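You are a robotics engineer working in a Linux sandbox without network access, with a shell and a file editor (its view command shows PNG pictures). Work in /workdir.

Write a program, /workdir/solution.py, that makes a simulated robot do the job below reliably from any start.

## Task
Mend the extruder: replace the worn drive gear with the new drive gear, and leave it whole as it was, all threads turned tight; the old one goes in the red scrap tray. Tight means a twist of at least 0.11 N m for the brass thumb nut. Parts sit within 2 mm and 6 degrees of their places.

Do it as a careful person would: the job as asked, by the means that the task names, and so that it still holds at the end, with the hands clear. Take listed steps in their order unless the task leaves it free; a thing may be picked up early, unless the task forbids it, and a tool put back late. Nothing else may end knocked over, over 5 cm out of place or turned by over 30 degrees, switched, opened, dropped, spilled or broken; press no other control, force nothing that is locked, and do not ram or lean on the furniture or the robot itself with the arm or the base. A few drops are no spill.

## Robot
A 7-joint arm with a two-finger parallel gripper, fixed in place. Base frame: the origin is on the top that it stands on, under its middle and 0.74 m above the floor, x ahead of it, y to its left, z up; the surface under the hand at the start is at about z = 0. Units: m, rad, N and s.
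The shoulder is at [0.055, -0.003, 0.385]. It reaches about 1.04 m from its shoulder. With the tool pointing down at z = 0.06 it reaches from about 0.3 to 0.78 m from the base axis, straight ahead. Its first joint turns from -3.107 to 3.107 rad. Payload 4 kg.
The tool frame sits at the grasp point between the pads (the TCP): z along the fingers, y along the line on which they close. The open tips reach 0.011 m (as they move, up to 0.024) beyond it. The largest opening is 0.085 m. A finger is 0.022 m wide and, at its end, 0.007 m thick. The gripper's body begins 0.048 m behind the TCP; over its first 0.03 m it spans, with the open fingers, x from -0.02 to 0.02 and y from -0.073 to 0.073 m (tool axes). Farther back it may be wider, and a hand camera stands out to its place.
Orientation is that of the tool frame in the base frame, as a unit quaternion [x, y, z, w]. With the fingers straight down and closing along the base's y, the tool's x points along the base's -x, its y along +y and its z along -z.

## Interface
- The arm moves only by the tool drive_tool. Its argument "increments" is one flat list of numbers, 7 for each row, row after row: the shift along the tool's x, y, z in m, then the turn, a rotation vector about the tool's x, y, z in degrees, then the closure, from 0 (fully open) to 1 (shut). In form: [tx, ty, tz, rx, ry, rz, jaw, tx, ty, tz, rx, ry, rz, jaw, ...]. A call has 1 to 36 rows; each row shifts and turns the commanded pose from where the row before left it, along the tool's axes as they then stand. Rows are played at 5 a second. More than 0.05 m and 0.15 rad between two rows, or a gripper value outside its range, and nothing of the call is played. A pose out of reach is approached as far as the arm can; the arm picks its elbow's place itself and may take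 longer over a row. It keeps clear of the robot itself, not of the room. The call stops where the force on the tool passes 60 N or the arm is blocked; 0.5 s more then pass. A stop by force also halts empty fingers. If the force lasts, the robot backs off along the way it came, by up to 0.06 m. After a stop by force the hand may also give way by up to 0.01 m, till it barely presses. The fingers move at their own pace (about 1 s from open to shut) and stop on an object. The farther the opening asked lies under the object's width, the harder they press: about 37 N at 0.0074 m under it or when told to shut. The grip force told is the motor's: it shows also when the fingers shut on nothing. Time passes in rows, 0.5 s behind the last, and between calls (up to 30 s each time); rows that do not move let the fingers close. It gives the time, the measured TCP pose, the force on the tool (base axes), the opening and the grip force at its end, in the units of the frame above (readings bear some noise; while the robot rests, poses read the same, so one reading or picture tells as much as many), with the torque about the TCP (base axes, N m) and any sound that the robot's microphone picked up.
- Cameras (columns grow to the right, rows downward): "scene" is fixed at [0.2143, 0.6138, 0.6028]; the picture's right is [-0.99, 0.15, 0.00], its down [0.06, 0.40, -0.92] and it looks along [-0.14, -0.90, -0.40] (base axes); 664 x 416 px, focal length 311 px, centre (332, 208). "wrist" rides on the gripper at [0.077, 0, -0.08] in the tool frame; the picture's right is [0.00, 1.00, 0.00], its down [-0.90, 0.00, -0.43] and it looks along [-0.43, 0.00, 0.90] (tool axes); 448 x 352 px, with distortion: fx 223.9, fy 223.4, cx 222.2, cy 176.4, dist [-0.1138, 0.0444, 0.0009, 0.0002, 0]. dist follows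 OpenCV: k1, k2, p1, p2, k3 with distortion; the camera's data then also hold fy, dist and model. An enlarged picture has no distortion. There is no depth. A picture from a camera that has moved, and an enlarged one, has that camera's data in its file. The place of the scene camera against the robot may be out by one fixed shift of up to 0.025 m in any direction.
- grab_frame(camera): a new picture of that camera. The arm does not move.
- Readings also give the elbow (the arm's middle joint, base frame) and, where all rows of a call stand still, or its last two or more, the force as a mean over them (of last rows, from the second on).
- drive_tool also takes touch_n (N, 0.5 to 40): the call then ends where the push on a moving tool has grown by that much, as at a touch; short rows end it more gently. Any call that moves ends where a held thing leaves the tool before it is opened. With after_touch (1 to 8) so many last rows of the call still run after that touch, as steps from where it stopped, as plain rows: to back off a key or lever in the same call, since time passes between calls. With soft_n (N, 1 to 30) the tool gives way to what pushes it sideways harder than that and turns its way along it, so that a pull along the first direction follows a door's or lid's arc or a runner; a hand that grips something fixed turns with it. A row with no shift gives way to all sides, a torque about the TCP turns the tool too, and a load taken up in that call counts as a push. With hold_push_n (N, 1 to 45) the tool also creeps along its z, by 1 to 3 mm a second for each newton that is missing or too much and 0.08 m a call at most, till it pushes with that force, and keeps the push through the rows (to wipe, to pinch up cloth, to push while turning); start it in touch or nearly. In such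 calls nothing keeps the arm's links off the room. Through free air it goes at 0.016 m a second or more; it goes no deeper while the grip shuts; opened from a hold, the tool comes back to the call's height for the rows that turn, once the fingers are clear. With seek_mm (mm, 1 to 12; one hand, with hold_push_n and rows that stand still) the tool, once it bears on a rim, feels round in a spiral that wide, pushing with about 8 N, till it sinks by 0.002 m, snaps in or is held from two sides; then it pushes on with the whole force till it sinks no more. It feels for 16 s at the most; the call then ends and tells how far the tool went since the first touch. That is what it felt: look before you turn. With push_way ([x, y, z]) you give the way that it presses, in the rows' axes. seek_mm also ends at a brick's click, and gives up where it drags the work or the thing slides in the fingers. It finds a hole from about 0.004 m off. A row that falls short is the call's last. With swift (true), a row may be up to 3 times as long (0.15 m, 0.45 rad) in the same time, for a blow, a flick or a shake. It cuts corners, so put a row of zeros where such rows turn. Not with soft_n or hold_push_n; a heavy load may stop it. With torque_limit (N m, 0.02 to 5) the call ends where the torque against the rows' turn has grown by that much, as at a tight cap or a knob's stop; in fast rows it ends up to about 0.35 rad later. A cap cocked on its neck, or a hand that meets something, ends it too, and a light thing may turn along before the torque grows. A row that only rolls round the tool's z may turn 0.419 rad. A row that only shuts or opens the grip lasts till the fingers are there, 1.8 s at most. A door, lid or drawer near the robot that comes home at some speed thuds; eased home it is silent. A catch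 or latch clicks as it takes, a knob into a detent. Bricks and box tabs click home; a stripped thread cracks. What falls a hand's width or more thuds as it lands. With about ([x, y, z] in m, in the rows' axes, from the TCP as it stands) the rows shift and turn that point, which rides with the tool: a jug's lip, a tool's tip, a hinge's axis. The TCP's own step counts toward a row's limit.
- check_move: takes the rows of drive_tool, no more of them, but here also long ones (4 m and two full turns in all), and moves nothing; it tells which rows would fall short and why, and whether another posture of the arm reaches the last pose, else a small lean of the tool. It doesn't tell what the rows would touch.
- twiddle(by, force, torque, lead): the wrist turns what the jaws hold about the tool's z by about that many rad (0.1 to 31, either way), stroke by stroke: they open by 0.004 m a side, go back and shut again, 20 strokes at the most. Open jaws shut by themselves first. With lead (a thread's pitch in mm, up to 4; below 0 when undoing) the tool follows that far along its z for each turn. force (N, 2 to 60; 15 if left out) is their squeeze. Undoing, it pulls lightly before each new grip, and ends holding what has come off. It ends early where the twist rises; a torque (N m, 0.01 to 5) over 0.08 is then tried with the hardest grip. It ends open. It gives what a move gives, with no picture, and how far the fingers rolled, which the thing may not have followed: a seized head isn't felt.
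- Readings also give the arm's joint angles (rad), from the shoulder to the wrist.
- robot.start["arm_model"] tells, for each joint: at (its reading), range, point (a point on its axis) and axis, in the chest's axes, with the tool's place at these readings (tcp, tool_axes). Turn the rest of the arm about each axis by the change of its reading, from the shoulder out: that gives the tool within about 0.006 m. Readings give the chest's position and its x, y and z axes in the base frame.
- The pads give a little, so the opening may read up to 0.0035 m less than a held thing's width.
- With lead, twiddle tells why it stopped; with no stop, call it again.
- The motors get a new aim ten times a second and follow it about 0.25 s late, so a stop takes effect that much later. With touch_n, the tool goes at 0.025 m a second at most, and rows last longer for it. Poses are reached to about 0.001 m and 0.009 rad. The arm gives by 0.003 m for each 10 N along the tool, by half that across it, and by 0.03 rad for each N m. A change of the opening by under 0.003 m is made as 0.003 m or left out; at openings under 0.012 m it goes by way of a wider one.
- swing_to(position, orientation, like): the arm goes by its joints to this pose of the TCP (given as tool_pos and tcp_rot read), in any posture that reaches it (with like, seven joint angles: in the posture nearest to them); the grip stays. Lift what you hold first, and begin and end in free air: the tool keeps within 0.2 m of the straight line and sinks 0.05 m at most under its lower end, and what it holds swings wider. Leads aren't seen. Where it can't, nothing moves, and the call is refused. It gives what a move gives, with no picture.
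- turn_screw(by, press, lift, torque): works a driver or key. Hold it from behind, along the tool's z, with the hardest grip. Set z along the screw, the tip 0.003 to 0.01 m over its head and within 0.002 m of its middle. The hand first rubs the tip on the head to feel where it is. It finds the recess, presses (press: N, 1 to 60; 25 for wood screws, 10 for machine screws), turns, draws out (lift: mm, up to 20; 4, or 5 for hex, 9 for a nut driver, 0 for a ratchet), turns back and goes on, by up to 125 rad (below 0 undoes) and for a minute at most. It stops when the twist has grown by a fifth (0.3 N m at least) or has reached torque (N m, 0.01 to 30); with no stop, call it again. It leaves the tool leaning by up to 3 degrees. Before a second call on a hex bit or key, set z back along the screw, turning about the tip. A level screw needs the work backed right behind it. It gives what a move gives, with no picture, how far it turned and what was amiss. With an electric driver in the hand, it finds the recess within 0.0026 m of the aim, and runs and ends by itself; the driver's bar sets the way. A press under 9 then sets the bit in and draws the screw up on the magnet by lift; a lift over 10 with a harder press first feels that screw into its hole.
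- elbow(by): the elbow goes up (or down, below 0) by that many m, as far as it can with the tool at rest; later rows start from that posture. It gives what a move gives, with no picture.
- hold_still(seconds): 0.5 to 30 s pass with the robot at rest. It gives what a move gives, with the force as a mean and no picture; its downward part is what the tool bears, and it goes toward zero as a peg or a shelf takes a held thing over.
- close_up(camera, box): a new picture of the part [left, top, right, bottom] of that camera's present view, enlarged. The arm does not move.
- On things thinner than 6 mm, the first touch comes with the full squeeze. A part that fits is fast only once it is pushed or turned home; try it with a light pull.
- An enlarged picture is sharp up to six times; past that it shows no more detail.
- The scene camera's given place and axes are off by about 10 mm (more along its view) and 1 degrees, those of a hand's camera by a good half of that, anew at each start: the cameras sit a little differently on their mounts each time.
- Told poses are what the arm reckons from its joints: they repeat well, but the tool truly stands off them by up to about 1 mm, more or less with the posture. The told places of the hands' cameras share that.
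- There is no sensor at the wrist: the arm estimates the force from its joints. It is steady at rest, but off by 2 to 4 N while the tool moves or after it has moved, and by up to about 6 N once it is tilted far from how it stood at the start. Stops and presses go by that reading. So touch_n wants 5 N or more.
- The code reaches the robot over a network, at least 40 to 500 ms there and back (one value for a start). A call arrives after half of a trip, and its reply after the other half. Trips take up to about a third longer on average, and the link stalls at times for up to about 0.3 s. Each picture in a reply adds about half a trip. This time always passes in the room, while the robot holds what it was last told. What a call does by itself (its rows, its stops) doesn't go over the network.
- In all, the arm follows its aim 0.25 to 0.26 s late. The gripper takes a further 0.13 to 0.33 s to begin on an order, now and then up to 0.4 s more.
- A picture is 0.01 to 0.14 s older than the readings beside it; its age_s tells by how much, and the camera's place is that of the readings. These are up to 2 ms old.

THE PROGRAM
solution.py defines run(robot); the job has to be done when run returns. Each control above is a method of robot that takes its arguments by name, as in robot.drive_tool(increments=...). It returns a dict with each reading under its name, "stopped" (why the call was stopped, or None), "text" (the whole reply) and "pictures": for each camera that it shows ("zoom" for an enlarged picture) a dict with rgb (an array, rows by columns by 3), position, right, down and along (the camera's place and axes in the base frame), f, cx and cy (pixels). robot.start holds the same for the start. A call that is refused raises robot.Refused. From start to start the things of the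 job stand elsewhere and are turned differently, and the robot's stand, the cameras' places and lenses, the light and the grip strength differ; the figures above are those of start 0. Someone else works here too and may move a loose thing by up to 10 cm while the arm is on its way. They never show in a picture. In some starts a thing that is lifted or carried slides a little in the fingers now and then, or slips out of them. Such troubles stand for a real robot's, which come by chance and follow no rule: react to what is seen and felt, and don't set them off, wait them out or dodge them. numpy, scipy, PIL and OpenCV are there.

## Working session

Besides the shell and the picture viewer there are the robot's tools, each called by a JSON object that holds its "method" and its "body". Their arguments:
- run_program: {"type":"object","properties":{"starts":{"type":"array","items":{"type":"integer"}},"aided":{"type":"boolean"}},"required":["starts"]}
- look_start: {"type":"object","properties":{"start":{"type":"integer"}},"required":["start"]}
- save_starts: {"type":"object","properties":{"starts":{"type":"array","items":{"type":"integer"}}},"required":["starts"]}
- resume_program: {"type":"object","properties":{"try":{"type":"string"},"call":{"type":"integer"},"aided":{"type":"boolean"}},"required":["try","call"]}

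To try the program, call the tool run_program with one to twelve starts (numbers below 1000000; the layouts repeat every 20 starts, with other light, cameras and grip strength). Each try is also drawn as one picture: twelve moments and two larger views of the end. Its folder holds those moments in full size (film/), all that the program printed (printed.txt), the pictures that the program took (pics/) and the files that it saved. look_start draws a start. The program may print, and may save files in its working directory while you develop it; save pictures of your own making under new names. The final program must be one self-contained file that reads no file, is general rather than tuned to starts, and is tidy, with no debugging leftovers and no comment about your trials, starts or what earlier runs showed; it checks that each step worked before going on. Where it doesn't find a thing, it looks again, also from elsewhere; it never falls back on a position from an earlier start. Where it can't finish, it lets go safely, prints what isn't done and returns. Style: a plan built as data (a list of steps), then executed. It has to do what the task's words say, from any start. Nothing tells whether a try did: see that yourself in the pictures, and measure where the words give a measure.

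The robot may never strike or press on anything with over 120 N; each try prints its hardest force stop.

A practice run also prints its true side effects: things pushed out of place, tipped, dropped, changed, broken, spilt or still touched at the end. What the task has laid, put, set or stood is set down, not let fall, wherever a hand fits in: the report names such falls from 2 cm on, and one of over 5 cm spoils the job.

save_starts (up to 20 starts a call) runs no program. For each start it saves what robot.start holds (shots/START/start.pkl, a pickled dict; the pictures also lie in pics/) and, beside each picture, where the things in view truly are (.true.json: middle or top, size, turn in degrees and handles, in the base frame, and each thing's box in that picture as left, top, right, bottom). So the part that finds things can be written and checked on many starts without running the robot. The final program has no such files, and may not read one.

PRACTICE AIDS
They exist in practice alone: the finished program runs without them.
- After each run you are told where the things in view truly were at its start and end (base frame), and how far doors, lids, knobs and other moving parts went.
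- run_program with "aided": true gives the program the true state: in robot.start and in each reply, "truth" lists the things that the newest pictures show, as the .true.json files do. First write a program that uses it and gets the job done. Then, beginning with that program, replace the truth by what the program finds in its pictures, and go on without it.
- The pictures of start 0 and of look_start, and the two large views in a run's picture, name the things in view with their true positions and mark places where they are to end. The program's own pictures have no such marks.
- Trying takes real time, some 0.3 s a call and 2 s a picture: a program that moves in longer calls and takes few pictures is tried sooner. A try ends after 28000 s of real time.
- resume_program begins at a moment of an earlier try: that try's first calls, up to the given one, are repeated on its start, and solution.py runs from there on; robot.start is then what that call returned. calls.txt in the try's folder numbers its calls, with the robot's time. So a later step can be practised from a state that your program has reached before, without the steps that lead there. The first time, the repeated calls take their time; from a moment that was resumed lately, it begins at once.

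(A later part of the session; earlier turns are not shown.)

{"method": "run_program", "body": {"starts": [0,1,2,3,4,6,8,9,11,13,14,16], "aided": true}}

```text
start 0: the program ran to its end; ended at 362 s after 174 calls; force stops 0; side effects: none; picture: runs/016_start0/film.png
truly, at the start (base frame, m): new drive gear middle [0.348, -0.345, 0.007], turned 75.0 degrees; extruder heat sink middle [0.282, -0.43, 0.069], turned 90.0 degrees; extruder fan middle [0.282, -0.43, 0.079], turned 90.0 degrees; brass thumb nut middle [0.298, -0.446, 0.089], turned 90.0 degrees; brass thumb nut middle [0.266, -0.414, 0.089], turned 90.0 degrees; red scrap tray top [0.392, -0.57, 0.004], turned 90.0 degrees; leaflet middle [0.105, -0.35, 0.133], turned 91.0 degrees; red scrap tray middle [0.392, -0.57, 0.01], turned 90.0 degrees; nozzle case middle [0.377, -0.725, 0.025], turned 90.0 degrees; nozzle wire case middle [0.442, -0.75, 0.031], turned 90.0 degrees
truly, at the end (base frame, m): new drive gear middle [0.348, -0.345, 0.007], turned 75.0 degrees; extruder heat sink middle [0.282, -0.43, 0.069], turned 90.0 degrees; extruder fan middle [0.329, -0.393, 0.009], turned 106.0 degrees; brass thumb nut middle [0.39, -0.412, 0.005], turned -112.0 degrees; brass thumb nut middle [0.385, -0.466, 0.005], turned -109.0 degrees; red scrap tray top [0.392, -0.57, 0.004], turned 90.0 degrees; red scrap tray middle [0.392, -0.57, 0.01], turned 90.0 degrees; leaflet middle [0.105, -0.35, 0.133], turned 91.0 degrees; nozzle case middle [0.377, -0.725, 0.025], turned 90.0 degrees; nozzle wire case middle [0.442, -0.75, 0.031], turned 90.0 degrees
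Stopped: the fan could not be picked up. Not done: take off the fan; take off the heat sink; put the worn gear in the scrap tray; put on the new gear; put on the heat sink; put on the fan; screw on the rear nut; screw on the front nut; tighten the rear nut; tighten the front nut; inspect the extruder.

start 1: the program ran to its end; ended at 522 s after 300 calls; force stops 0; side effects: none; picture: runs/016_start1/film.png
truly, at the start (base frame, m): new drive gear middle [0.171, 0.242, 0.007], turned -158.0 degrees; extruder heat sink middle [0.317, 0.15, 0.069], turned -135.0 degrees; extruder fan middle [0.317, 0.15, 0.079], turned -135.0 degrees; brass thumb nut middle [0.317, 0.172, 0.089], turned -135.0 degrees; brass thumb nut middle [0.317, 0.128, 0.089], turned -135.0 degrees; red scrap tray top [0.338, 0.327, 0.004], turned -135.0 degrees; leaflet middle [0.438, -0.102, 0.133], turned -142.0 degrees
truly, at the end (base frame, m): new drive gear middle [0.102, 0.125, 0.007], turned 143.0 degrees; extruder heat sink middle [0.227, 0.293, 0.006], turned -90.0 degrees; extruder fan middle [0.389, 0.227, 0.005], turned 45.0 degrees; brass thumb nut middle [0.239, 0.228, 0.005], turned -1.0 degrees; brass thumb nut middle [0.281, 0.252, 0.005], turned 28.0 degrees; worn drive gear middle [0.339, 0.327, 0.011], turned -135.0 degrees; red scrap tray top [0.338, 0.327, 0.004], turned -135.0 degrees; red scrap tray middle [0.338, 0.327, 0.01], turned -135.0 degrees; nozzle case middle [0.458, 0.426, 0.025], turned -135.0 degrees; leaflet middle [0.438, -0.102, 0.133], turned -142.0 degrees; nozzle wire case middle [0.43, 0.489, 0.031], turned -135.0 degrees
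Stopped: the new gear could not be picked up. Not done: put on the new gear; put on the heat sink; put on the fan; screw on the rear nut; screw on the front nut; tighten the rear nut; tighten the front nut; inspect the extruder.

start 2: the program ran to its end; ended at 956 s after 530 calls; force stops 0; side effects: none; picture: runs/016_start2/film.png
truly, at the start (base frame, m): new drive gear middle [0.335, 0.059, 0.007], turned -150.0 degrees; extruder heat sink middle [0.33, -0.118, 0.069], turned -180.0 degrees; extruder fan middle [0.33, -0.118, 0.079], turned -180.0 degrees; brass thumb nut middle [0.346, -0.102, 0.089], turned -180.0 degrees; brass thumb nut middle [0.314, -0.134, 0.089], turned -180.0 degrees; red scrap tray top [0.47, -0.008, 0.004], turned -180.0 degrees; leaflet middle [0.225, -0.353, 0.133], turned 163.0 degrees
truly, at the end (base frame, m): extruder heat sink middle [0.33, -0.119, 0.069], turned 0.0 degrees; extruder fan middle [0.33, -0.118, 0.08], turned 180.0 degrees; brass thumb nut middle [0.346, -0.102, 0.089], turned -37.0 degrees; brass thumb nut middle [0.314, -0.134, 0.089], turned -37.0 degrees; worn drive gear middle [0.47, -0.007, 0.011], turned 180.0 degrees; red scrap tray top [0.471, -0.007, 0.004], turned 180.0 degrees; red scrap tray middle [0.471, -0.007, 0.01], turned 180.0 degrees; leaflet middle [0.225, -0.353, 0.133], turned 163.0 degrees; nozzle case middle [0.625, -0.023, 0.025], turned -180.0 degrees; nozzle wire case middle [0.65, 0.042, 0.031], turned -180.0 degrees
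The extruder is mended.

start 3: the program ran to its end; ended at 807 s after 478 calls; force stops 0; side effects: ext nut0 on the floor; picture: runs/016_start3/film.png
truly, at the start (base frame, m): new drive gear middle [0.388, 0.372, 0.007], turned -170.0 degrees; extruder heat sink middle [0.43, 0.282, 0.069], turned -180.0 degrees; extruder fan middle [0.43, 0.282, 0.079], turned -180.0 degrees; brass thumb nut middle [0.446, 0.298, 0.089], turned -180.0 degrees; brass thumb nut middle [0.414, 0.266, 0.089], turned -180.0 degrees; red scrap tray top [0.57, 0.392, 0.004], turned 180.0 degrees; red scrap tray middle [0.57, 0.392, 0.01], turned 180.0 degrees
truly, at the end (base frame, m): extruder heat sink middle [0.43, 0.283, 0.069], turned 180.0 degrees; extruder fan middle [0.43, 0.282, 0.08], turned -180.0 degrees; brass thumb nut middle [0.414, 0.266, 0.089], turned -82.0 degrees; worn drive gear middle [0.576, 0.394, 0.011], turned 180.0 degrees; red scrap tray top [0.57, 0.392, 0.004], turned -180.0 degrees; red scrap tray middle [0.57, 0.392, 0.01], turned -180.0 degrees; leaflet middle [0.386, 0.056, 0.133], turned 172.0 degrees; nozzle case middle [0.725, 0.377, 0.025], turned 180.0 degrees; nozzle wire case middle [0.75, 0.442, 0.031], turned 180.0 degrees
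Stopped: the front nut was not found. Not done: screw on the front nut; tighten the rear nut; tighten the front nut; inspect the extruder.

start 4: the program ran to its end; ended at 1122 s after 673 calls; force stops 0; side effects: none; picture: runs/016_start4/film.png
truly, at the start (base frame, m): new drive gear middle [0.353, 0.392, 0.007], turned 168.0 degrees; extruder heat sink middle [0.43, 0.282, 0.069], turned -180.0 degrees; extruder fan middle [0.43, 0.282, 0.079], turned -180.0 degrees; brass thumb nut middle [0.446, 0.298, 0.089], turned -180.0 degrees; brass thumb nut middle [0.414, 0.266, 0.089], turned -180.0 degrees; red scrap tray top [0.57, 0.392, 0.004], turned 180.0 degrees; leaflet middle [0.418, 0.014, 0.133], turned 169.0 degrees; red scrap tray middle [0.57, 0.392, 0.01], turned 180.0 degrees; nozzle case middle [0.725, 0.377, 0.025], turned 180.0 degrees
truly, at the end (base frame, m): extruder heat sink middle [0.43, 0.283, 0.069], turned -180.0 degrees; extruder fan middle [0.43, 0.282, 0.08], turned -180.0 degrees; brass thumb nut middle [0.446, 0.298, 0.089], turned -62.0 degrees; brass thumb nut middle [0.414, 0.266, 0.089], turned -93.0 degrees; worn drive gear middle [0.57, 0.392, 0.011], turned -180.0 degrees; red scrap tray top [0.571, 0.393, 0.004], turned -180.0 degrees; red scrap tray middle [0.571, 0.393, 0.01], turned -180.0 degrees; nozzle case middle [0.725, 0.377, 0.025], turned 180.0 degrees; leaflet middle [0.418, 0.014, 0.133], turned 169.0 degrees; nozzle wire case middle [0.75, 0.442, 0.031], turned 180.0 degrees
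The extruder is mended.

start 6: the program ran to its end; ended at 715 s after 406 calls; force stops 1, the hardest at 66 N; side effects: ext gear on the floor; picture: runs/016_start6/film.png
truly, at the start (base frame, m): new drive gear middle [0.21, 0.22, 0.007], turned -100.0 degrees; extruder heat sink middle [0.317, 0.15, 0.069], turned -135.0 degrees; extruder fan middle [0.317, 0.15, 0.079], turned -135.0 degrees; brass thumb nut middle [0.317, 0.172, 0.089], turned -135.0 degrees; brass thumb nut middle [0.317, 0.128, 0.089], turned -135.0 degrees; red scrap tray top [0.338, 0.327, 0.004], turned -135.0 degrees; red scrap tray middle [0.338, 0.327, 0.01], turned -135.0 degrees; nozzle case middle [0.458, 0.426, 0.025], turned -135.0 degrees; nozzle wire case middle [0.43, 0.489, 0.031], turned -135.0 degrees; bed spray bottle middle [0.508, 0.532, 0.05], turned -135.0 degrees
truly, at the end (base frame, m): extruder heat sink middle [0.228, 0.294, 0.006], turned -45.0 degrees; extruder fan middle [0.397, 0.235, 0.005], turned -139.0 degrees; brass thumb nut middle [0.257, 0.24, 0.005], turned 26.0 degrees; brass thumb nut middle [0.305, 0.246, 0.005], turned 23.0 degrees; worn drive gear middle [0.336, 0.33, 0.011], turned 135.0 degrees; red scrap tray top [0.337, 0.328, 0.004], turned -135.0 degrees; red scrap tray middle [0.337, 0.328, 0.01], turned -135.0 degrees; nozzle case middle [0.458, 0.426, 0.025], turned -135.0 degrees; nozzle wire case middle [0.43, 0.489, 0.031], turned -135.0 degrees; leaflet middle [0.438, -0.155, 0.133], turned -162.0 degrees
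Stopped: the arm was stopped (stopped in row 13: the force on the tool passed its limit at 66 N (the readings are from after the stop); the commanded pose is now the measured one). Not done: put on the new gear; put on the heat sink; put on the fan; screw on the rear nut; screw on the front nut; tighten the rear nut; tighten the front nut; inspect the extruder.

start 8: the program ran to its end; ended at 569 s after 304 calls; force stops 0; side effects: none; picture: runs/016_start8/film.png
truly, at the start (base frame, m): new drive gear middle [0.443, -0.357, 0.007], turned 88.0 degrees; extruder heat sink middle [0.282, -0.43, 0.069], turned 90.0 degrees; extruder fan middle [0.282, -0.43, 0.079], turned 90.0 degrees; red scrap tray top [0.392, -0.57, 0.004], turned 90.0 degrees
truly, at the end (base frame, m): new drive gear middle [0.282, -0.43, 0.055], turned 56.0 degrees; extruder heat sink middle [0.288, -0.506, 0.008], turned 132.0 degrees; extruder fan middle [0.378, -0.329, 0.005], turned 90.0 degrees; brass thumb nut middle [0.391, -0.448, 0.005], turned -108.0 degrees; brass thumb nut middle [0.383, -0.395, 0.005], turned -106.0 degrees; worn drive gear middle [0.392, -0.572, 0.011], turned 90.0 degrees; red scrap tray top [0.392, -0.57, 0.004], turned 90.0 degrees; red scrap tray middle [0.392, -0.57, 0.01], turned 90.0 degrees; leaflet middle [0.122, -0.382, 0.133], turned 88.0 degrees; nozzle case middle [0.377, -0.725, 0.025], turned 90.0 degrees; nozzle wire case middle [0.442, -0.75, 0.031], turned 90.0 degrees
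Stopped: the heat sink could not be picked up. Not done: put on the heat sink; put on the fan; screw on the rear nut; screw on the front nut; tighten the rear nut; tighten the front nut; inspect the extruder.

start 9: the program ran to its end; ended at 1012 s after 556 calls; force stops 0; side effects: none; picture: runs/016_start9/film.png
truly, at the start (base frame, m): new drive gear middle [0.261, 0.24, 0.007], turned -156.0 degrees; extruder heat sink middle [0.317, 0.15, 0.069], turned -135.0 degrees; extruder fan middle [0.317, 0.15, 0.079], turned -135.0 degrees; brass thumb nut middle [0.317, 0.172, 0.089], turned -135.0 degrees; brass thumb nut middle [0.317, 0.128, 0.089], turned -135.0 degrees; red scrap tray top [0.338, 0.327, 0.004], turned -135.0 degrees; red scrap tray middle [0.338, 0.327, 0.01], turned -135.0 degrees; nozzle wire case middle [0.43, 0.489, 0.031], turned -135.0 degrees
truly, at the end (base frame, m): extruder heat sink middle [0.317, 0.149, 0.069], turned -135.0 degrees; extruder fan middle [0.317, 0.149, 0.08], turned 135.0 degrees; brass thumb nut middle [0.317, 0.172, 0.089], turned -7.0 degrees; brass thumb nut middle [0.317, 0.128, 0.089], turned -113.0 degrees; worn drive gear middle [0.34, 0.328, 0.011], turned 176.0 degrees; red scrap tray top [0.338, 0.327, 0.004], turned -135.0 degrees; red scrap tray middle [0.338, 0.327, 0.01], turned -135.0 degrees; leaflet middle [0.382, -0.032, 0.133], turned -128.0 degrees; nozzle case middle [0.458, 0.426, 0.025], turned -135.0 degrees; nozzle wire case middle [0.43, 0.489, 0.031], turned -135.0 degrees
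The extruder is mended.

start 11: the program ran to its end; ended at 1075 s after 522 calls; force stops 0; side effects: none; picture: runs/016_start11/film.png
truly, at the start (base frame, m): extruder heat sink middle [0.317, 0.15, 0.069], turned -135.0 degrees; extruder fan middle [0.317, 0.15, 0.079], turned -135.0 degrees; red scrap tray top [0.338, 0.327, 0.004], turned -135.0 degrees; leaflet middle [0.409, -0.057, 0.133], turned -115.0 degrees; red scrap tray middle [0.338, 0.327, 0.01], turned -135.0 degrees
truly, at the end (base frame, m): extruder heat sink middle [0.317, 0.15, 0.069], turned -135.0 degrees; extruder fan middle [0.317, 0.149, 0.08], turned -135.0 degrees; brass thumb nut middle [0.317, 0.172, 0.089], turned 6.0 degrees; brass thumb nut middle [0.317, 0.128, 0.089], turned 10.0 degrees; worn drive gear middle [0.339, 0.328, 0.011], turned 135.0 degrees; red scrap tray top [0.338, 0.327, 0.004], turned -135.0 degrees; red scrap tray middle [0.338, 0.327, 0.01], turned -135.0 degrees; leaflet middle [0.416, -0.062, 0.133], turned -117.0 degrees; nozzle case middle [0.458, 0.426, 0.025], turned -135.0 degrees; nozzle wire case middle [0.43, 0.489, 0.031], turned -135.0 degrees
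The extruder is mended.

start 13: the program ran to its end; ended at 907 s after 489 calls; force stops 0; side effects: none; picture: runs/016_start13/film.png
truly, at the start (base frame, m): new drive gear middle [0.419, 0.347, 0.007], turned -160.0 degrees; extruder heat sink middle [0.43, 0.282, 0.069], turned -180.0 degrees; extruder fan middle [0.43, 0.282, 0.079], turned -180.0 degrees; brass thumb nut middle [0.446, 0.298, 0.089], turned -180.0 degrees; brass thumb nut middle [0.414, 0.266, 0.089], turned -180.0 degrees; red scrap tray top [0.57, 0.392, 0.004], turned 180.0 degrees
truly, at the end (base frame, m): extruder heat sink middle [0.43, 0.281, 0.069], turned -180.0 degrees; extruder fan middle [0.43, 0.282, 0.08], turned 180.0 degrees; brass thumb nut middle [0.446, 0.298, 0.089], turned -89.0 degrees; brass thumb nut middle [0.414, 0.266, 0.089], turned -39.0 degrees; worn drive gear middle [0.571, 0.393, 0.011], turned -180.0 degrees; red scrap tray top [0.57, 0.392, 0.004], turned 180.0 degrees; red scrap tray middle [0.57, 0.392, 0.01], turned 180.0 degrees; leaflet middle [0.364, 0.073, 0.133], turned -167.0 degrees; nozzle case middle [0.725, 0.377, 0.025], turned 180.0 degrees; nozzle wire case middle [0.75, 0.442, 0.031], turned 180.0 degrees
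The extruder is mended.

start 14: the program ran to its end; ended at 1053 s after 556 calls; force stops 0; side effects: none; picture: runs/016_start14/film.png
truly, at the start (base frame, m): new drive gear middle [0.322, 0.358, 0.007], turned 147.0 degrees; extruder heat sink middle [0.43, 0.282, 0.069], turned -180.0 degrees; extruder fan middle [0.43, 0.282, 0.079], turned -180.0 degrees; brass thumb nut middle [0.446, 0.298, 0.089], turned -180.0 degrees; brass thumb nut middle [0.414, 0.266, 0.089], turned -180.0 degrees; red scrap tray top [0.57, 0.392, 0.004], turned -180.0 degrees; leaflet middle [0.384, 0.062, 0.133], turned 160.0 degrees
truly, at the end (base frame, m): extruder heat sink middle [0.43, 0.283, 0.069], turned 0.0 degrees; extruder fan middle [0.43, 0.282, 0.08], turned 180.0 degrees; brass thumb nut middle [0.446, 0.298, 0.089], turned 107.0 degrees; brass thumb nut middle [0.414, 0.266, 0.089], turned -84.0 degrees; worn drive gear middle [0.572, 0.392, 0.011], turned 180.0 degrees; red scrap tray top [0.57, 0.392, 0.004], turned -180.0 degrees; red scrap tray middle [0.57, 0.392, 0.01], turned -180.0 degrees; leaflet middle [0.384, 0.062, 0.133], turned 160.0 degrees; nozzle case middle [0.725, 0.377, 0.025], turned -180.0 degrees; nozzle wire case middle [0.75, 0.442, 0.031], turned -180.0 degrees
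The extruder is mended.

start 16: the program ran to its end; ended at 729 s after 448 calls; force stops 0; side effects: none; picture: runs/016_start16/film.png
truly, at the start (base frame, m): extruder heat sink middle [0.317, 0.15, 0.069], turned -135.0 degrees; extruder fan middle [0.317, 0.15, 0.079], turned -135.0 degrees; brass thumb nut middle [0.317, 0.172, 0.089], turned -135.0 degrees; brass thumb nut middle [0.317, 0.128, 0.089], turned -135.0 degrees; red scrap tray top [0.338, 0.327, 0.004], turned -135.0 degrees; leaflet middle [0.403, -0.105, 0.133], turned -116.0 degrees
truly, at the end (base frame, m): new drive gear middle [0.317, 0.15, 0.055], turned -135.0 degrees; extruder heat sink middle [0.258, 0.227, 0.01], turned -7.0 degrees; extruder fan middle [0.215, 0.282, 0.005], turned -90.0 degrees; brass thumb nut middle [0.277, 0.254, 0.005], turned -111.0 degrees; brass thumb nut middle [0.335, 0.24, 0.005], turned 71.0 degrees; worn drive gear middle [0.339, 0.328, 0.011], turned -135.0 degrees; red scrap tray top [0.338, 0.327, 0.004], turned -135.0 degrees; red scrap tray middle [0.338, 0.327, 0.01], turned -135.0 degrees; nozzle case middle [0.458, 0.426, 0.025], turned -135.0 degrees; leaflet middle [0.403, -0.105, 0.133], turned -116.0 degrees; nozzle wire case middle [0.43, 0.489, 0.031], turned -135.0 degrees
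Stopped: the heat sink could not be picked up. Not done: put on the heat sink; put on the fan; screw on the rear nut; screw on the front nut; tighten the rear nut; tighten the front nut; inspect the extruder.
```

```bash
cd /workdir && ls && ls runs | tail -20 && cat dev/brief.sh && cat build.sh && wc -l src/*.py
```

```text
build.sh
dev
final.py
mont.py
overview.py
pics
runs
shots
solution.py
src
src_013
start0
014_start5
014_start6
014_start7
014_start9
015_start12
015_start18
015_start7
015_start9
016_start0
016_start1
016_start11
016_start13
016_start14
016_start16
016_start2
016_start3
016_start4
016_start6
016_start8
016_start9
#!/bin/sh
# brief story of a run's log
grep -E "DROP|drops|^ +[0-9]+ +[0-9.]+  ?> |! |> recover|> stand_up|> tip_over|best_grasp|tipping_spot|reach_for ->|twidd" "$1/log.txt" | grep -v "> stand_back" | tr -s ' ' | cut -c1-${2:-170}
#!/bin/sh
cd /workdir
cat src/*.py > final.py
if [ "$1" = final ]; then cp final.py solution.py; else cat final.py dev/harness.py $1 > solution.py; fi
python3 -c "import ast;ast.parse(open('solution.py').read())" && wc -l final.py
  158 src/a_head.py
  159 src/b_view.py
   80 src/c_bench.py
  145 src/d_arm.py
  759 src/e_job.py
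 1301 total
```

```bash
cd /workdir && cat src/a_head.py src/b_view.py
```

```text
"""Mend the extruder: swap its worn drive gear for the new one and close it up again."""
from dataclasses import dataclass, field

import cv2
import numpy as np
from scipy.optimize import least_squares, minimize
from scipy.spatial.transform import Rotation

MM = 0.001
UP = np.array([0.0, 0.0, 1.0])
TRAY_SIZE = np.array([0.09, 0.07, 0.02])


class Unfinished(Exception):
    """A step cannot be done."""


class Slipped(Exception):
    """The part has left the fingers and may lie anywhere."""


def rotation(vector):
    return Rotation.from_rotvec(vector).as_matrix()


def about_z(yaw):
    return rotation(yaw * UP)


def wrap(angle, period=2 * np.pi):
    return (angle + period / 2) % period - period / 2


def at_height(point, z):
    return np.array([point[0], point[1], z])


def apart(a, b):
    return float(np.hypot(a[0] - b[0], a[1] - b[1]))


def heading(axes):
    return float(np.arctan2(axes[1, 0], axes[0, 0]))


# ---------------------------------------------------------------- the parts
# An outline lists edge samples of a part's top face: rows of point and tangent, in mm from
# the middle of that face.

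def circle(radius, count, x=0.0, y=0.0, z=0.0):
    angle = np.linspace(0, 2 * np.pi, count, endpoint=False)
    cos, sin, zero = np.cos(angle), np.sin(angle), np.zeros(count)
    return np.c_[x + radius * cos, y + radius * sin, z + zero, -sin, cos, zero]


def line(start, end, count):
    start, way = np.array([*start, 0.0]), np.array([end[0] - start[0], end[1] - start[1], 0.0])
    share = (np.arange(count)[:, None] + 0.5) / count
    return np.c_[start + share * way, np.tile(way / np.linalg.norm(way), (count, 1))]


def repeated(outline, count):
    turns = [about_z(2 * np.pi * k / count).T for k in range(count)]
    return np.vstack([np.c_[outline[:, :3] @ turn, outline[:, 3:] @ turn] for turn in turns])


def teeth(root, tip, count, crest, gap):
    """A toothed rim; crest and gap are the shares of a pitch that lie flat at tip and root."""
    shares = [-crest / 2, crest / 2, (1 - gap) / 2, (1 + gap) / 2, 1 - crest / 2]
    corners = [(radius * np.cos(2 * np.pi * share / count), radius * np.sin(2 * np.pi * share / count))
               for radius, share in zip([tip, tip, root, root, tip], shares)]
    return repeated(np.vstack([line(a, b, 1) for a, b in zip(corners, corners[1:])]), count)


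def fan_outline():
    quarter = [line((20, -16), (20, 16), 10), circle(2.25, 10, 15.5, 15.5),
               line((10, 1.1), (17, 1.1), 2), line((10, -1.1), (17, -1.1), 2)]
    return np.vstack([repeated(np.vstack(quarter), 4), circle(8.0, 60), circle(17.6, 28)])


def sink_outline():
    half = [circle(2.25, 12, 15.5, 15.5, -8.5)]
    for k in range(11):
        x = (k - 5) * 3.87
        first, last = (-12 if k < 2 else -20), (12 if k > 8 else 20)
        half += [line((x + 0.65, first), (x + 0.65, last), 10 if k in (0, 10) else 4),
                 line((x - 0.6, last), (x + 0.6, last), 3)]
    return repeated(np.vstack(half), 2)


def cover_outline():
    """The fan with both nuts on it."""
    fan = fan_outline()
    hidden = np.linalg.norm(np.abs(fan[:, :2]) - 15.5, axis=1) < 11
    nut = np.vstack([circle(radius, 20, 15.5, 15.5, 9) for radius in (2.25, 3.75)])
    return np.vstack([fan[~(hidden & (fan[:, 0] * fan[:, 1] > 0))], repeated(nut, 2)])


def roller_outline(radius, ribs, ends):
    """A ribbed cylinder that lies along x: ribs is the span of its ribs, ends lists the x and radius of its rims."""
    rows = [[x, radius * np.sin(angle), radius * (np.cos(angle) - 1), 1, 0, 0]
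            for angle in np.radians([-85, -60, -45, -30, -15, 0, 15, 30, 45, 60, 85])
            for x in np.linspace(ribs[0] + 0.8, ribs[1] - 0.8, 5)]
    rows += [[x, rim * np.sin(angle), rim * np.cos(angle) - radius, 0, np.cos(angle), -np.sin(angle)]
             for angle in np.radians(np.linspace(-75, 75, 24)) for x, rim in ends]
    return np.array(rows)


def square_outline():
    return repeated(line((20, -17), (20, 17), 14), 4)


@dataclass(frozen=True, eq=False)
class Shape:
    """A part as it stands or lies in one way."""
    outline: np.ndarray
    period: float  # the turn after which the outline repeats
    grain: float  # the size of its finest detail
    width: float  # along y, between the fingers
    height: float = 0.0
    grip_z: float = 0.0  # the TCP's height over the underside in a grip
    gap: float = 0.0  # how much wider than the part the fingers open
    round: bool = False
    length: float = None  # along x, for a cylinder that lies on its side
    tips: int = 0  # the quarter turns that it is away from upright
    weight: float = 1.0  # less for an outline so plain that it also fits the part's other side

    @property
    def radius(self):
        return self.width * (0.5 if self.round else 0.71)

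    def span(self, turn):
        """The width between fingers that are turned so far against the part."""
        return self.length if self.length and abs(np.sin(turn)) > 0.7 else self.width


NUT = Shape(np.vstack([circle(2.25, 40), circle(3.25, 16), circle(3.75, 16), teeth(8.0, 8.85, 20, 0.2, 0.42)]),
            2 * np.pi / 20, 0.25 * MM, 18 * MM, 9 * MM, 26.5 * MM, 7 * MM, round=True)
GEAR = Shape(np.vstack([circle(2.68, 60), teeth(6.27, 6.98, 26, 0.25, 0.3)]),
             2 * np.pi / 26, 0.2 * MM, 13.6 * MM, 14 * MM, 30 * MM, 4.6 * MM, round=True)
FAN = Shape(fan_outline(), np.pi / 2, 0.5 * MM, 40 * MM, 10 * MM, 25 * MM, 12 * MM)
SINK = Shape(sink_outline(), np.pi, 0.4 * MM, 40 * MM, 11 * MM, 24.5 * MM, 12 * MM)
COVER = Shape(cover_outline(), np.pi, 0.5 * MM, 40 * MM)
HUB = Shape(circle(8.0, 48), 0.0, 0.7 * MM, 16 * MM)

NUT_ON_EDGE = Shape(roller_outline(8.8, (-4.5, 4.5), [(-4.5, 8.5), (4.5, 8.5)]),
                    np.pi, 0.35 * MM, 18 * MM, 18 * MM, 27 * MM, 8 * MM, length=9 * MM, tips=1)
GEAR_ON_SIDE = Shape(roller_outline(6.8, (-2.5, 7), [(-7, 6.0), (-2.6, 6.5), (7, 6.6)]),
                     2 * np.pi, 0.3 * MM, 13.6 * MM, 13.6 * MM, 26 * MM, 8 * MM, length=14 * MM, tips=1)
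GEAR_INVERTED = Shape(np.vstack([circle(2.88, 50), circle(6.33, 70)]),
                      0.0, 0.25 * MM, 13.6 * MM, 14 * MM, 26 * MM, 7 * MM, round=True, tips=2)
FAN_INVERTED = Shape(np.vstack([square_outline(), repeated(circle(2.25, 10, 15.5, 15.5), 4), circle(18.6, 28)]),
                     np.pi / 2, 0.5 * MM, 40 * MM, 10 * MM, 25 * MM, 12 * MM, tips=2)
SINK_INVERTED = Shape(np.vstack([square_outline(), repeated(circle(2.25, 16, 15.5, 15.5), 2)]),
                      np.pi, 0.5 * MM, 40 * MM, 11 * MM, 25 * MM, 12 * MM, tips=2, weight=0.62)
FALLEN = {NUT: [NUT_ON_EDGE], GEAR: [GEAR_ON_SIDE, GEAR_INVERTED], FAN: [FAN_INVERTED], SINK: [SINK_INVERTED]}


# ---------------------------------------------------------------- seeing

@dataclass
class Pose:
    """The middle of a part's top face and its axes; if it was seen, how well it matched and in which view."""
    position: np.ndarray
    axes: np.ndarray
    score: float = 0.0
    view: "View" = None

    def at_level(self, z):
        """The place that looks the same in its view but has the height z."""
        return self.view.along_sight(self.position, z)


def peaks(values, size):
    """Flat indices of the local maxima of a map, the highest first."""
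    values = values.astype(np.float32)
    tops = np.flatnonzero(values >= cv2.dilate(values, np.ones((size, size), np.uint8)))
    return tops[np.argsort(-values.ravel()[tops])]


def table_grid(middle, half, step, z=0.0):
    steps = np.arange(-half, half + 1e-9, step)
    return np.stack(np.meshgrid(middle[0] + steps, middle[1] + steps, z), -1)[:, :, 0]


class View:
    """A picture of the hand's camera; mount is that camera's true shift and turn off its told place."""

    def __init__(self, picture, mount):
        self.picture = picture
        self.rgb = np.asarray(picture["rgb"])
        self.fields = {}
        left, _, right = np.linalg.svd(np.array([picture[key] for key in ("right", "down", "along")]).T)
        self.axes = left @ right @ rotation(mount[3:])
        self.eye = np.array(picture["position"]) + left @ right @ mount[:3]

    def pixels(self, points):
        local = (np.asarray(points) - self.eye) @ self.axes
        depth = np.maximum(local[..., 2], 1e-3)
        x, y = local[..., 0] / depth, local[..., 1] / depth
        data = self.picture
        if data.get("dist") is not None:
            k1, k2, p1, p2, k3 = data["dist"]
            r2 = np.minimum(x * x + y * y, 2.5)
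            scale = 1 + r2 * (k1 + r2 * (k2 + r2 * k3))
            x, y = (x * scale + 2 * p1 * x * y + p2 * (r2 + 2 * x * x),
                    y * scale + 2 * p2 * x * y + p1 * (r2 + 2 * y * y))
        return np.stack([data["cx"] + data["f"] * x, data["cy"] + data.get("fy", data["f"]) * y], -1)

    def scale(self, point):
        """Pixels to a metre at that point."""
        return self.picture["f"] / max((point - self.eye) @ self.axes[:, 2], 1e-3)

    def along_sight(self, point, z):
        """Where the line of sight through the point has the height z."""
        return self.eye + (point - self.eye) * (z - self.eye[2]) / (point[2] - self.eye[2])

    def sample(self, image, points):
        return cv2.remap(image, self.pixels(points).astype(np.float32), None, cv2.INTER_LINEAR)

    def balanced(self):
        """The picture in units of the bench's colour, taken to be that of its bright pixels."""
        image = cv2.GaussianBlur(self.rgb.astype(np.float32), (0, 0), 0.7)
        light = image.min(2)
        return image / (np.median(image[light >= np.percentile(light, 70)], axis=0) + 1)

    def edges(self, blur):
        """Edge direction (as a doubled angle) times edge strength relative to the surroundings."""
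        blur = round(max(blur, 0.8), 1)
        if blur not in self.fields:
            image = cv2.GaussianBlur(np.sqrt(self.rgb.astype(np.float32) + 8), (0, 0), blur)
            dx, dy = cv2.Sobel(image, cv2.CV_32F, 1, 0), cv2.Sobel(image, cv2.CV_32F, 0, 1)
            energy = (dx * dx + dy * dy).sum(2)
            around = cv2.GaussianBlur(energy, (0, 0), 2.5 * blur)
            norm = np.sqrt(energy * (around + 6 * np.percentile(around, 20) + 0.02)) + 1e-6
            self.fields[blur] = np.dstack([(dx * dx - dy * dy).sum(2) / norm, 2 * (dx * dy).sum(2) / norm])
        return self.fields[blur]

    def match(self, outline, pose, shifts, blur):
        """How well the outline lies on the picture's edges, for each shift of the pose."""
        points = pose.position + outline[:, :3] @ pose.axes.T * MM
        tangent = self.pixels(points + outline[:, 3:] @ pose.axes.T * 1e-4) - self.pixels(points)
        doubled = 2 * np.arctan2(tangent[:, 1], tangent[:, 0])
        wanted = -np.c_[np.cos(doubled), np.sin(doubled)].astype(np.float32).ravel() / len(outline)
        field = self.edges(blur * self.scale(pose.position))
        return np.concatenate([self.sample(field, batch[:, None] + points).reshape(len(batch), -1) @ wanted
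                               for batch in np.array_split(shifts, len(shifts) // 4000 + 1)])

    def search(self, shape, guess, reach, spread=np.pi):
        """The best level pose within reach of the guess, turned from it by spread at most."""
        steps = np.arange(-reach, reach + 1e-9, 1.4 * shape.grain)
        shifts = np.stack(np.meshgrid(steps, steps, 0.0), -1).reshape(-1, 3)
        spread = min(spread, shape.period / 2)
        turns = int(np.ceil(spread * shape.width / (2.4 * shape.grain)))
        found = []
        for turn in spread * np.arange(-turns, turns + 1, 2) / max(turns, 1):
            axes = about_z(turn) @ guess.axes
            scores = self.match(shape.outline, Pose(guess.position, axes), shifts, shape.grain)
            found += [Pose(guess.position + shifts[k], axes, scores[k])
                      for k in peaks(scores.reshape(len(steps), -1), 5)[:3]]
        best = sorted(found, key=lambda pose: -pose.score)[:5]
        return max((self.refine(shape, pose) for pose in best), key=lambda pose: pose.score)

    def refine(self, shape, guess):
        """The best pose next to the guess, in place, turn and distance from the camera."""
        sight = (guess.position - self.eye) / abs(guess.position[2] - self.eye[2])
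        radius = shape.width / 2
        moves = shape.grain * np.array([[1, 0, 0, 0, 0, 0], [0, 1, 0, 0, 0, 0], [0, 0, 0, *guess.axes[:, 2] / radius],
                                        [*sight * 0.06 / radius, 0, 0, 0]])

        def moved(amounts, score=0.0):
            change = amounts @ moves
            return Pose(guess.position + change[:3], rotation(change[3:]) @ guess.axes, score, self)

        amounts, still = np.zeros(len(moves)), np.zeros((1, 3))
        for blur in (shape.grain, 0.45 * shape.grain):
            result = minimize(lambda x: -self.match(shape.outline, moved(x), still, blur)[0], amounts,
                              method="Nelder-Mead",
                              options={"initial_simplex": np.vstack([amounts, amounts + 0.7 * np.eye(len(moves))]),
                                       "xatol": 0.02, "fatol": 1e-3})
            amounts = result.x
        return moved(amounts, float(-result.fun))


def is_brass(pose):
    """Whether the small part seen at the pose is yellow, on its top or its sides, or has a glaring top."""
    rings = np.array([circle(radius, 24, z=z)[:, :3] for radius, z in ((4.5, 0), (6.5, -4), (6.5, -9))])
    red, green, blue = pose.view.sample(pose.view.rgb, pose.position + rings * MM).astype(float).transpose(2, 0, 1)
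    return bool(np.percentile((green - blue) / (red + 20), 85) > 0.24 or np.median(red[0]) > 190)


def crossing_height(sightings, z):
    """The height at which the lines of sight come closest together; near z where they hardly cross."""
    points = np.array([pose.at_level(z) for pose in sightings])
    slopes = np.array([pose.at_level(z + 1) for pose in sightings]) - points
    points, slopes = points - points.mean(0), slopes - slopes.mean(0)
    return z - np.sum(points * slopes) / (np.sum(slopes ** 2) + 0.005)


def adjust(sightings, mount, origin, yaw, z):
    """The camera's mount and the origin and yaw of a thing z high that best explain its sightings; their misfit."""
    seen = [(pose.view, (pose.position - pose.view.eye) @ pose.view.axes, pose.axes[:, 0] @ pose.view.axes)
            for pose in sightings]

    def misfits(x):
        rows = [x[:6] * 0.014]
        for view, middle, side in seen:
            view = View(view.picture, x[:6])
            point, way = view.eye + view.axes @ middle, view.axes @ side
            rows.append([*view.along_sight(point, z)[:2] - x[6:8], 0.15 * (point[2] - z),
                         0.03 * wrap(np.arctan2(way[1], way[0]) - x[8])])
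        return np.concatenate(rows) / MM

    result = least_squares(misfits, [*mount, *origin[:2], yaw], x_scale=MM)
    return result.x[:6], at_height(result.x[6:8], 0.0), result.x[8], np.sqrt(np.mean(result.fun[6:] ** 2)) * MM
```

```bash
cd /workdir && cat src/c_bench.py src/d_arm.py
```

```text
class Bench:
    """The bench top around a point, as one wide picture shows it; before is an earlier map from the same place."""
    STEP = 2 * MM

    def __init__(self, view, middle, half=0.3, before=None):
        self.view, self.middle, self.half = view, middle, half
        self.grid = table_grid(middle, half, self.STEP)
        self.points = self.grid.reshape(-1, 3)
        self.colours = view.balanced()
        self.top = view.sample(self.colours, self.grid)
        self.top_before = before.top if before else self.top
        light = self.colours.mean(2)
        detail = np.abs(self.colours - cv2.GaussianBlur(self.colours, (0, 0), 2.5)).max(2) / (light + 0.1)
        bare = (light > 0.5) & (np.ptp(self.colours, axis=2) < 0.3 * light) & (detail < 0.055)
        bare = (view.sample(bare.astype(np.float32), self.grid) > 0.5).astype(np.uint8)
        count, patches = cv2.connectedComponents(cv2.erode(bare, np.ones((3, 3), np.uint8)))
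        near = np.linalg.norm(self.grid[..., :2] - middle[:2], axis=2) < 0.15
        largest = 1 + np.bincount(patches[near], minlength=count + 1)[1:].argmax()
        self.bare = cv2.dilate((patches == largest).astype(np.uint8), np.ones((3, 3), np.uint8)) > 0
        self.measure_gaps()

    def leave_out(self, top, radius):
        """Counts the bench as bare where it is covered or hidden by the thing with that top and radius."""
        for z in (0.0, top[2] / 2, top[2]):
            smear = self.view.along_sight(at_height(top, z), 0.0)
            self.bare[np.linalg.norm(self.grid - smear, axis=2) < radius] = True
        self.measure_gaps()

    def measure_gaps(self):
        bare = np.pad(cv2.medianBlur(self.bare.astype(np.uint8), 3), 1)
        self.gaps = cv2.distanceTransform(bare, cv2.DIST_L2, 5)[1:-1, 1:-1] * self.STEP

    def room(self, points):
        """The distance from each point to the nearest thing."""
        cells = np.rint((np.asarray(points)[..., :2] - self.grid[0, 0, :2]) / self.STEP).astype(int)
        cells = np.clip(cells, 0, len(self.gaps) - 1)
        return self.gaps[cells[..., 1], cells[..., 0]]

    def blobs(self, values, size, least, alone=1.0):
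        """Places where the values stand out over about that size, and by how much; the plainest first."""
        blur = 0.33 * size / self.STEP
        values = values.astype(np.float32)
        standing = cv2.GaussianBlur(values, (0, 0), blur) - alone * cv2.GaussianBlur(values, (0, 0), 2.5 * blur)
        return [(self.points[k], float(standing.flat[k])) for k in peaks(standing, 2 * int(1.5 * blur) + 1)
                if standing.flat[k] > least]

    def things(self, shape):
        """Blobs where something of the shape's size lies."""
        solid = cv2.morphologyEx((~self.bare).astype(np.uint8), cv2.MORPH_CLOSE, np.ones((3, 3), np.uint8))
        return self.blobs(solid, 1.2 * shape.width + 6 * MM, 0.05, alone=1.7)

    def changes(self, shape):
        """Blobs where something of the shape's size has come or gone since the earlier map."""
        around = np.ones((3, 3), np.uint8)
        change = np.maximum(self.top - cv2.dilate(self.top_before, around),
                            cv2.erode(self.top_before, around) - self.top)
        change = (change / (self.top + self.top_before + 0.2)).max(2)
        return self.blobs(np.clip(change / 0.15, 0, 1), shape.width + 4 * MM, 0.08)

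    def teal_things(self):
        red, green, blue = self.colours.transpose(2, 0, 1)
        teal = np.minimum(green, blue) - red - 0.4 * np.abs(green - blue) > 0.2 * (green + 0.08)
        return [point for point, _ in self.blobs(self.view.sample(teal.astype(np.float32), self.grid), 0.075, 0.06)]

    def tray(self):
        """The rim of the red tray, with its long side as x, or None."""
        red, green, blue = self.colours.transpose(2, 0, 1)
        is_red = (red > 0.22) & (red > 1.5 * np.maximum(green, blue)) & (green - blue < 0.2 * (red - blue))
        grid = table_grid(self.middle, self.half, self.STEP, TRAY_SIZE[2])
        mask = (self.view.sample(is_red.astype(np.float32), grid) > 0.5).astype(np.uint8)
        mask = cv2.morphologyEx(mask, cv2.MORPH_CLOSE, np.ones((3, 3), np.uint8))
        for contour in cv2.findContours(mask, cv2.RETR_EXTERNAL, cv2.CHAIN_APPROX_SIMPLE)[0]:
            middle, sides, angle = cv2.minAreaRect(contour)
            excess = np.sort(sides)[::-1] * self.STEP - TRAY_SIZE[:2]
            if np.all((excess > -0.012) & (excess < 0.025)):
                yaw = np.radians(angle + (90 if sides[0] < sides[1] else 0))
                return Pose(grid[0, 0] + np.array([*middle, 0]) * self.STEP, about_z(yaw))
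        return None


# ---------------------------------------------------------------- moving

WIDEST = 85 * MM
SHOULDER = np.array([0.055, 0.0, 0.0])
NO_MOVE = np.zeros(3)


def pointing_down(yaw, lean=0.0):
    """The tool's axes with the fingers down and the camera on the side yaw; a lean raises the camera."""
    return about_z(yaw) @ np.diag([1.0, -1.0, -1.0]) @ rotation([0.0, lean, 0.0])


def azimuth(point):
    return float(np.arctan2(point[1] - SHOULDER[1], point[0] - SHOULDER[0]))


class Arm:
    """Moves in the base frame, keeps track of the commanded pose and watches what is held."""

    def __init__(self, robot):
        self.robot = robot
        self.opening = WIDEST
        self.held_width = None
        self.read(robot.start)
        self.aim, self.aim_axes = self.position, self.axes
        self.mount = np.zeros(6)
        camera = View(robot.start["pictures"]["wrist"], self.mount)
        self.lens = camera.picture
        self.camera_at, self.camera_axes = self.axes.T @ (camera.eye - self.position), self.axes.T @ camera.axes

    def read(self, reply):
        self.position = np.array(reply["tool_pos"])
        self.axes = Rotation.from_quat(reply["tcp_rot"]).as_matrix()
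        self.width = reply["gripper_width"]
        self.wrist = reply["joint angles"][6]
        self.stopped = reply["stopped"]

    def play(self, steps, **options):
        """Plays steps of (shift, turn, opening) and tells whether all of them ran."""
        for first in range(0, len(steps), 36):
            start, rows = self.aim, []
            for shift, turn, self.opening in steps[first:first + 36]:
                rows += [*self.aim_axes.T @ shift, *np.degrees(self.aim_axes.T @ turn), 1 - self.opening / WIDEST]
                self.aim, self.aim_axes = self.aim + shift, rotation(turn) @ self.aim_axes
            self.read(self.robot.drive_tool(increments=[float(value) for value in rows], **options))
            if self.stopped and "row's line" in self.stopped:
                way = (self.aim - start) / np.linalg.norm(self.aim - start)
                self.aim = start + way * (way @ (self.position - start))
            elif self.stopped or "hold_push_n" in options:
                self.aim, self.aim_axes = self.position, self.axes
            self.check_hold()
            if self.stopped:
                return False
        return True

    def check_hold(self):
        if not self.held_width:
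            return
        if self.stopped and "row's line" not in self.stopped:
            stopped = self.stopped
            self.read(self.robot.drive_tool(increments=[0, 0, 0, 0, 0, 0, 1] * 4))
            self.stopped = stopped
        if self.width < self.held_width - 6 * MM:
            self.held_width = None
            raise Slipped

    def move(self, position, axes=None, opening=None, step=0.04, rest=0, **options):
        """Goes straight to a pose, in rows no longer than step and none so short as to be lost."""
        opening = self.opening if opening is None else opening
        shift = position - self.aim
        turn = NO_MOVE if axes is None else Rotation.from_matrix(axes @ self.aim_axes.T).as_rotvec()
        length, angle = np.linalg.norm(shift), np.linalg.norm(turn)
        count = max(int(np.ceil(max(length / step, angle / 0.14))), 1)
        shifts, turns = min(count, int(length / (0.15 * MM))), min(count, int(angle / 0.003))
        steps = [(shift / shifts if k < shifts else NO_MOVE, turn / turns if k < turns else NO_MOVE, opening)
                 for k in range(count + rest)]
        return self.play(steps, **options)

    def go(self, position, axes=None, **options):
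        """A move through free air, which has to arrive."""
        if not self.move(position, axes, **options):
            raise Unfinished(f"the arm was stopped ({self.stopped})")

    def lower(self, z, step=2 * MM):
        """Sinks to the height z, or until something is touched; tells whether it was."""
        return not self.move(at_height(self.aim, z), step=step, touch_n=6)

    def rest(self, rows=2):
        self.play([(NO_MOVE, NO_MOVE, self.opening)] * rows)

    def set_opening(self, opening):
        self.held_width = None
        self.play([(NO_MOVE, NO_MOVE, opening)] * 2)

    def grip(self, width):
        """Shuts the fingers and tells whether they hold something of that width."""
        self.set_opening(0.0)
        self.held_width = self.width if abs(self.width - width) < 2.5 * MM else None
        return self.held_width is not None

    def holds_twist(self, torque, pitch):
        """Turns what stands between the fingers on its thread; tells whether it stood that torque."""
        self.read(self.robot.twiddle(by=0.7, force=30, torque=torque, lead=pitch / MM))
        self.aim, self.aim_axes, self.opening = self.position, self.axes, self.width
        return "torque asked for" in (self.stopped or "")

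    def go_round(self, position, axes, **options):
        """Goes to a pose, turning the way round that the wrist allows."""
        side = azimuth(position)
        turn = wrap(heading(axes) - side) - self.wrist + side - azimuth(self.aim)
        if abs(turn) > 2.0:
            self.go(self.aim, about_z(turn / 2) @ self.aim_axes)
        self.go(position, axes, **options)

    def take_posture(self, position, yaw):
        """Goes to a pose with the fingers wide open if they are empty, then sets the elbow straight up."""
        axes, side = pointing_down(yaw), azimuth(position)
        self.go_round(position, axes, opening=0.0 if self.held_width else WIDEST)
        try:
            self.read(self.robot.swing_to(position=position.tolist(),
                                          orientation=Rotation.from_matrix(axes).as_quat().tolist(),
                                          like=[side, 0.5, 0.0, 1.6, 0.0, 1.0, float(wrap(yaw - side))]))
        except self.robot.Refused:
            return
        self.aim, self.aim_axes = (self.position, self.axes) if self.stopped else (position, axes)
        self.check_hold()

    def frame(self):
        return View(self.robot.grab_frame(camera="wrist")["pictures"]["wrist"], self.mount)

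    def close_up(self, point, size):
        """An enlarged picture of a patch that wide around the point, or None if that is out of view."""
        axes = self.axes @ self.camera_axes
        view = View({**self.lens, "position": self.position + self.axes @ self.camera_at,
                     "right": axes[:, 0], "down": axes[:, 1], "along": axes[:, 2]}, self.mount)
        full = np.array(view.rgb.shape[1::-1], float)
        middle = view.pixels(point)
        if np.any(middle < 0.03 * full) or np.any(middle > 0.97 * full):
            return None
        half = full / 2 * np.clip(size * view.scale(point) / full[1], 1 / 6, 1)
        middle = np.clip(middle, half, full - half)
        reply = self.robot.close_up(camera="wrist", box=[int(edge) for edge in (*middle - half, *middle + half)])
        return View(reply["pictures"]["zoom"], self.mount)
```

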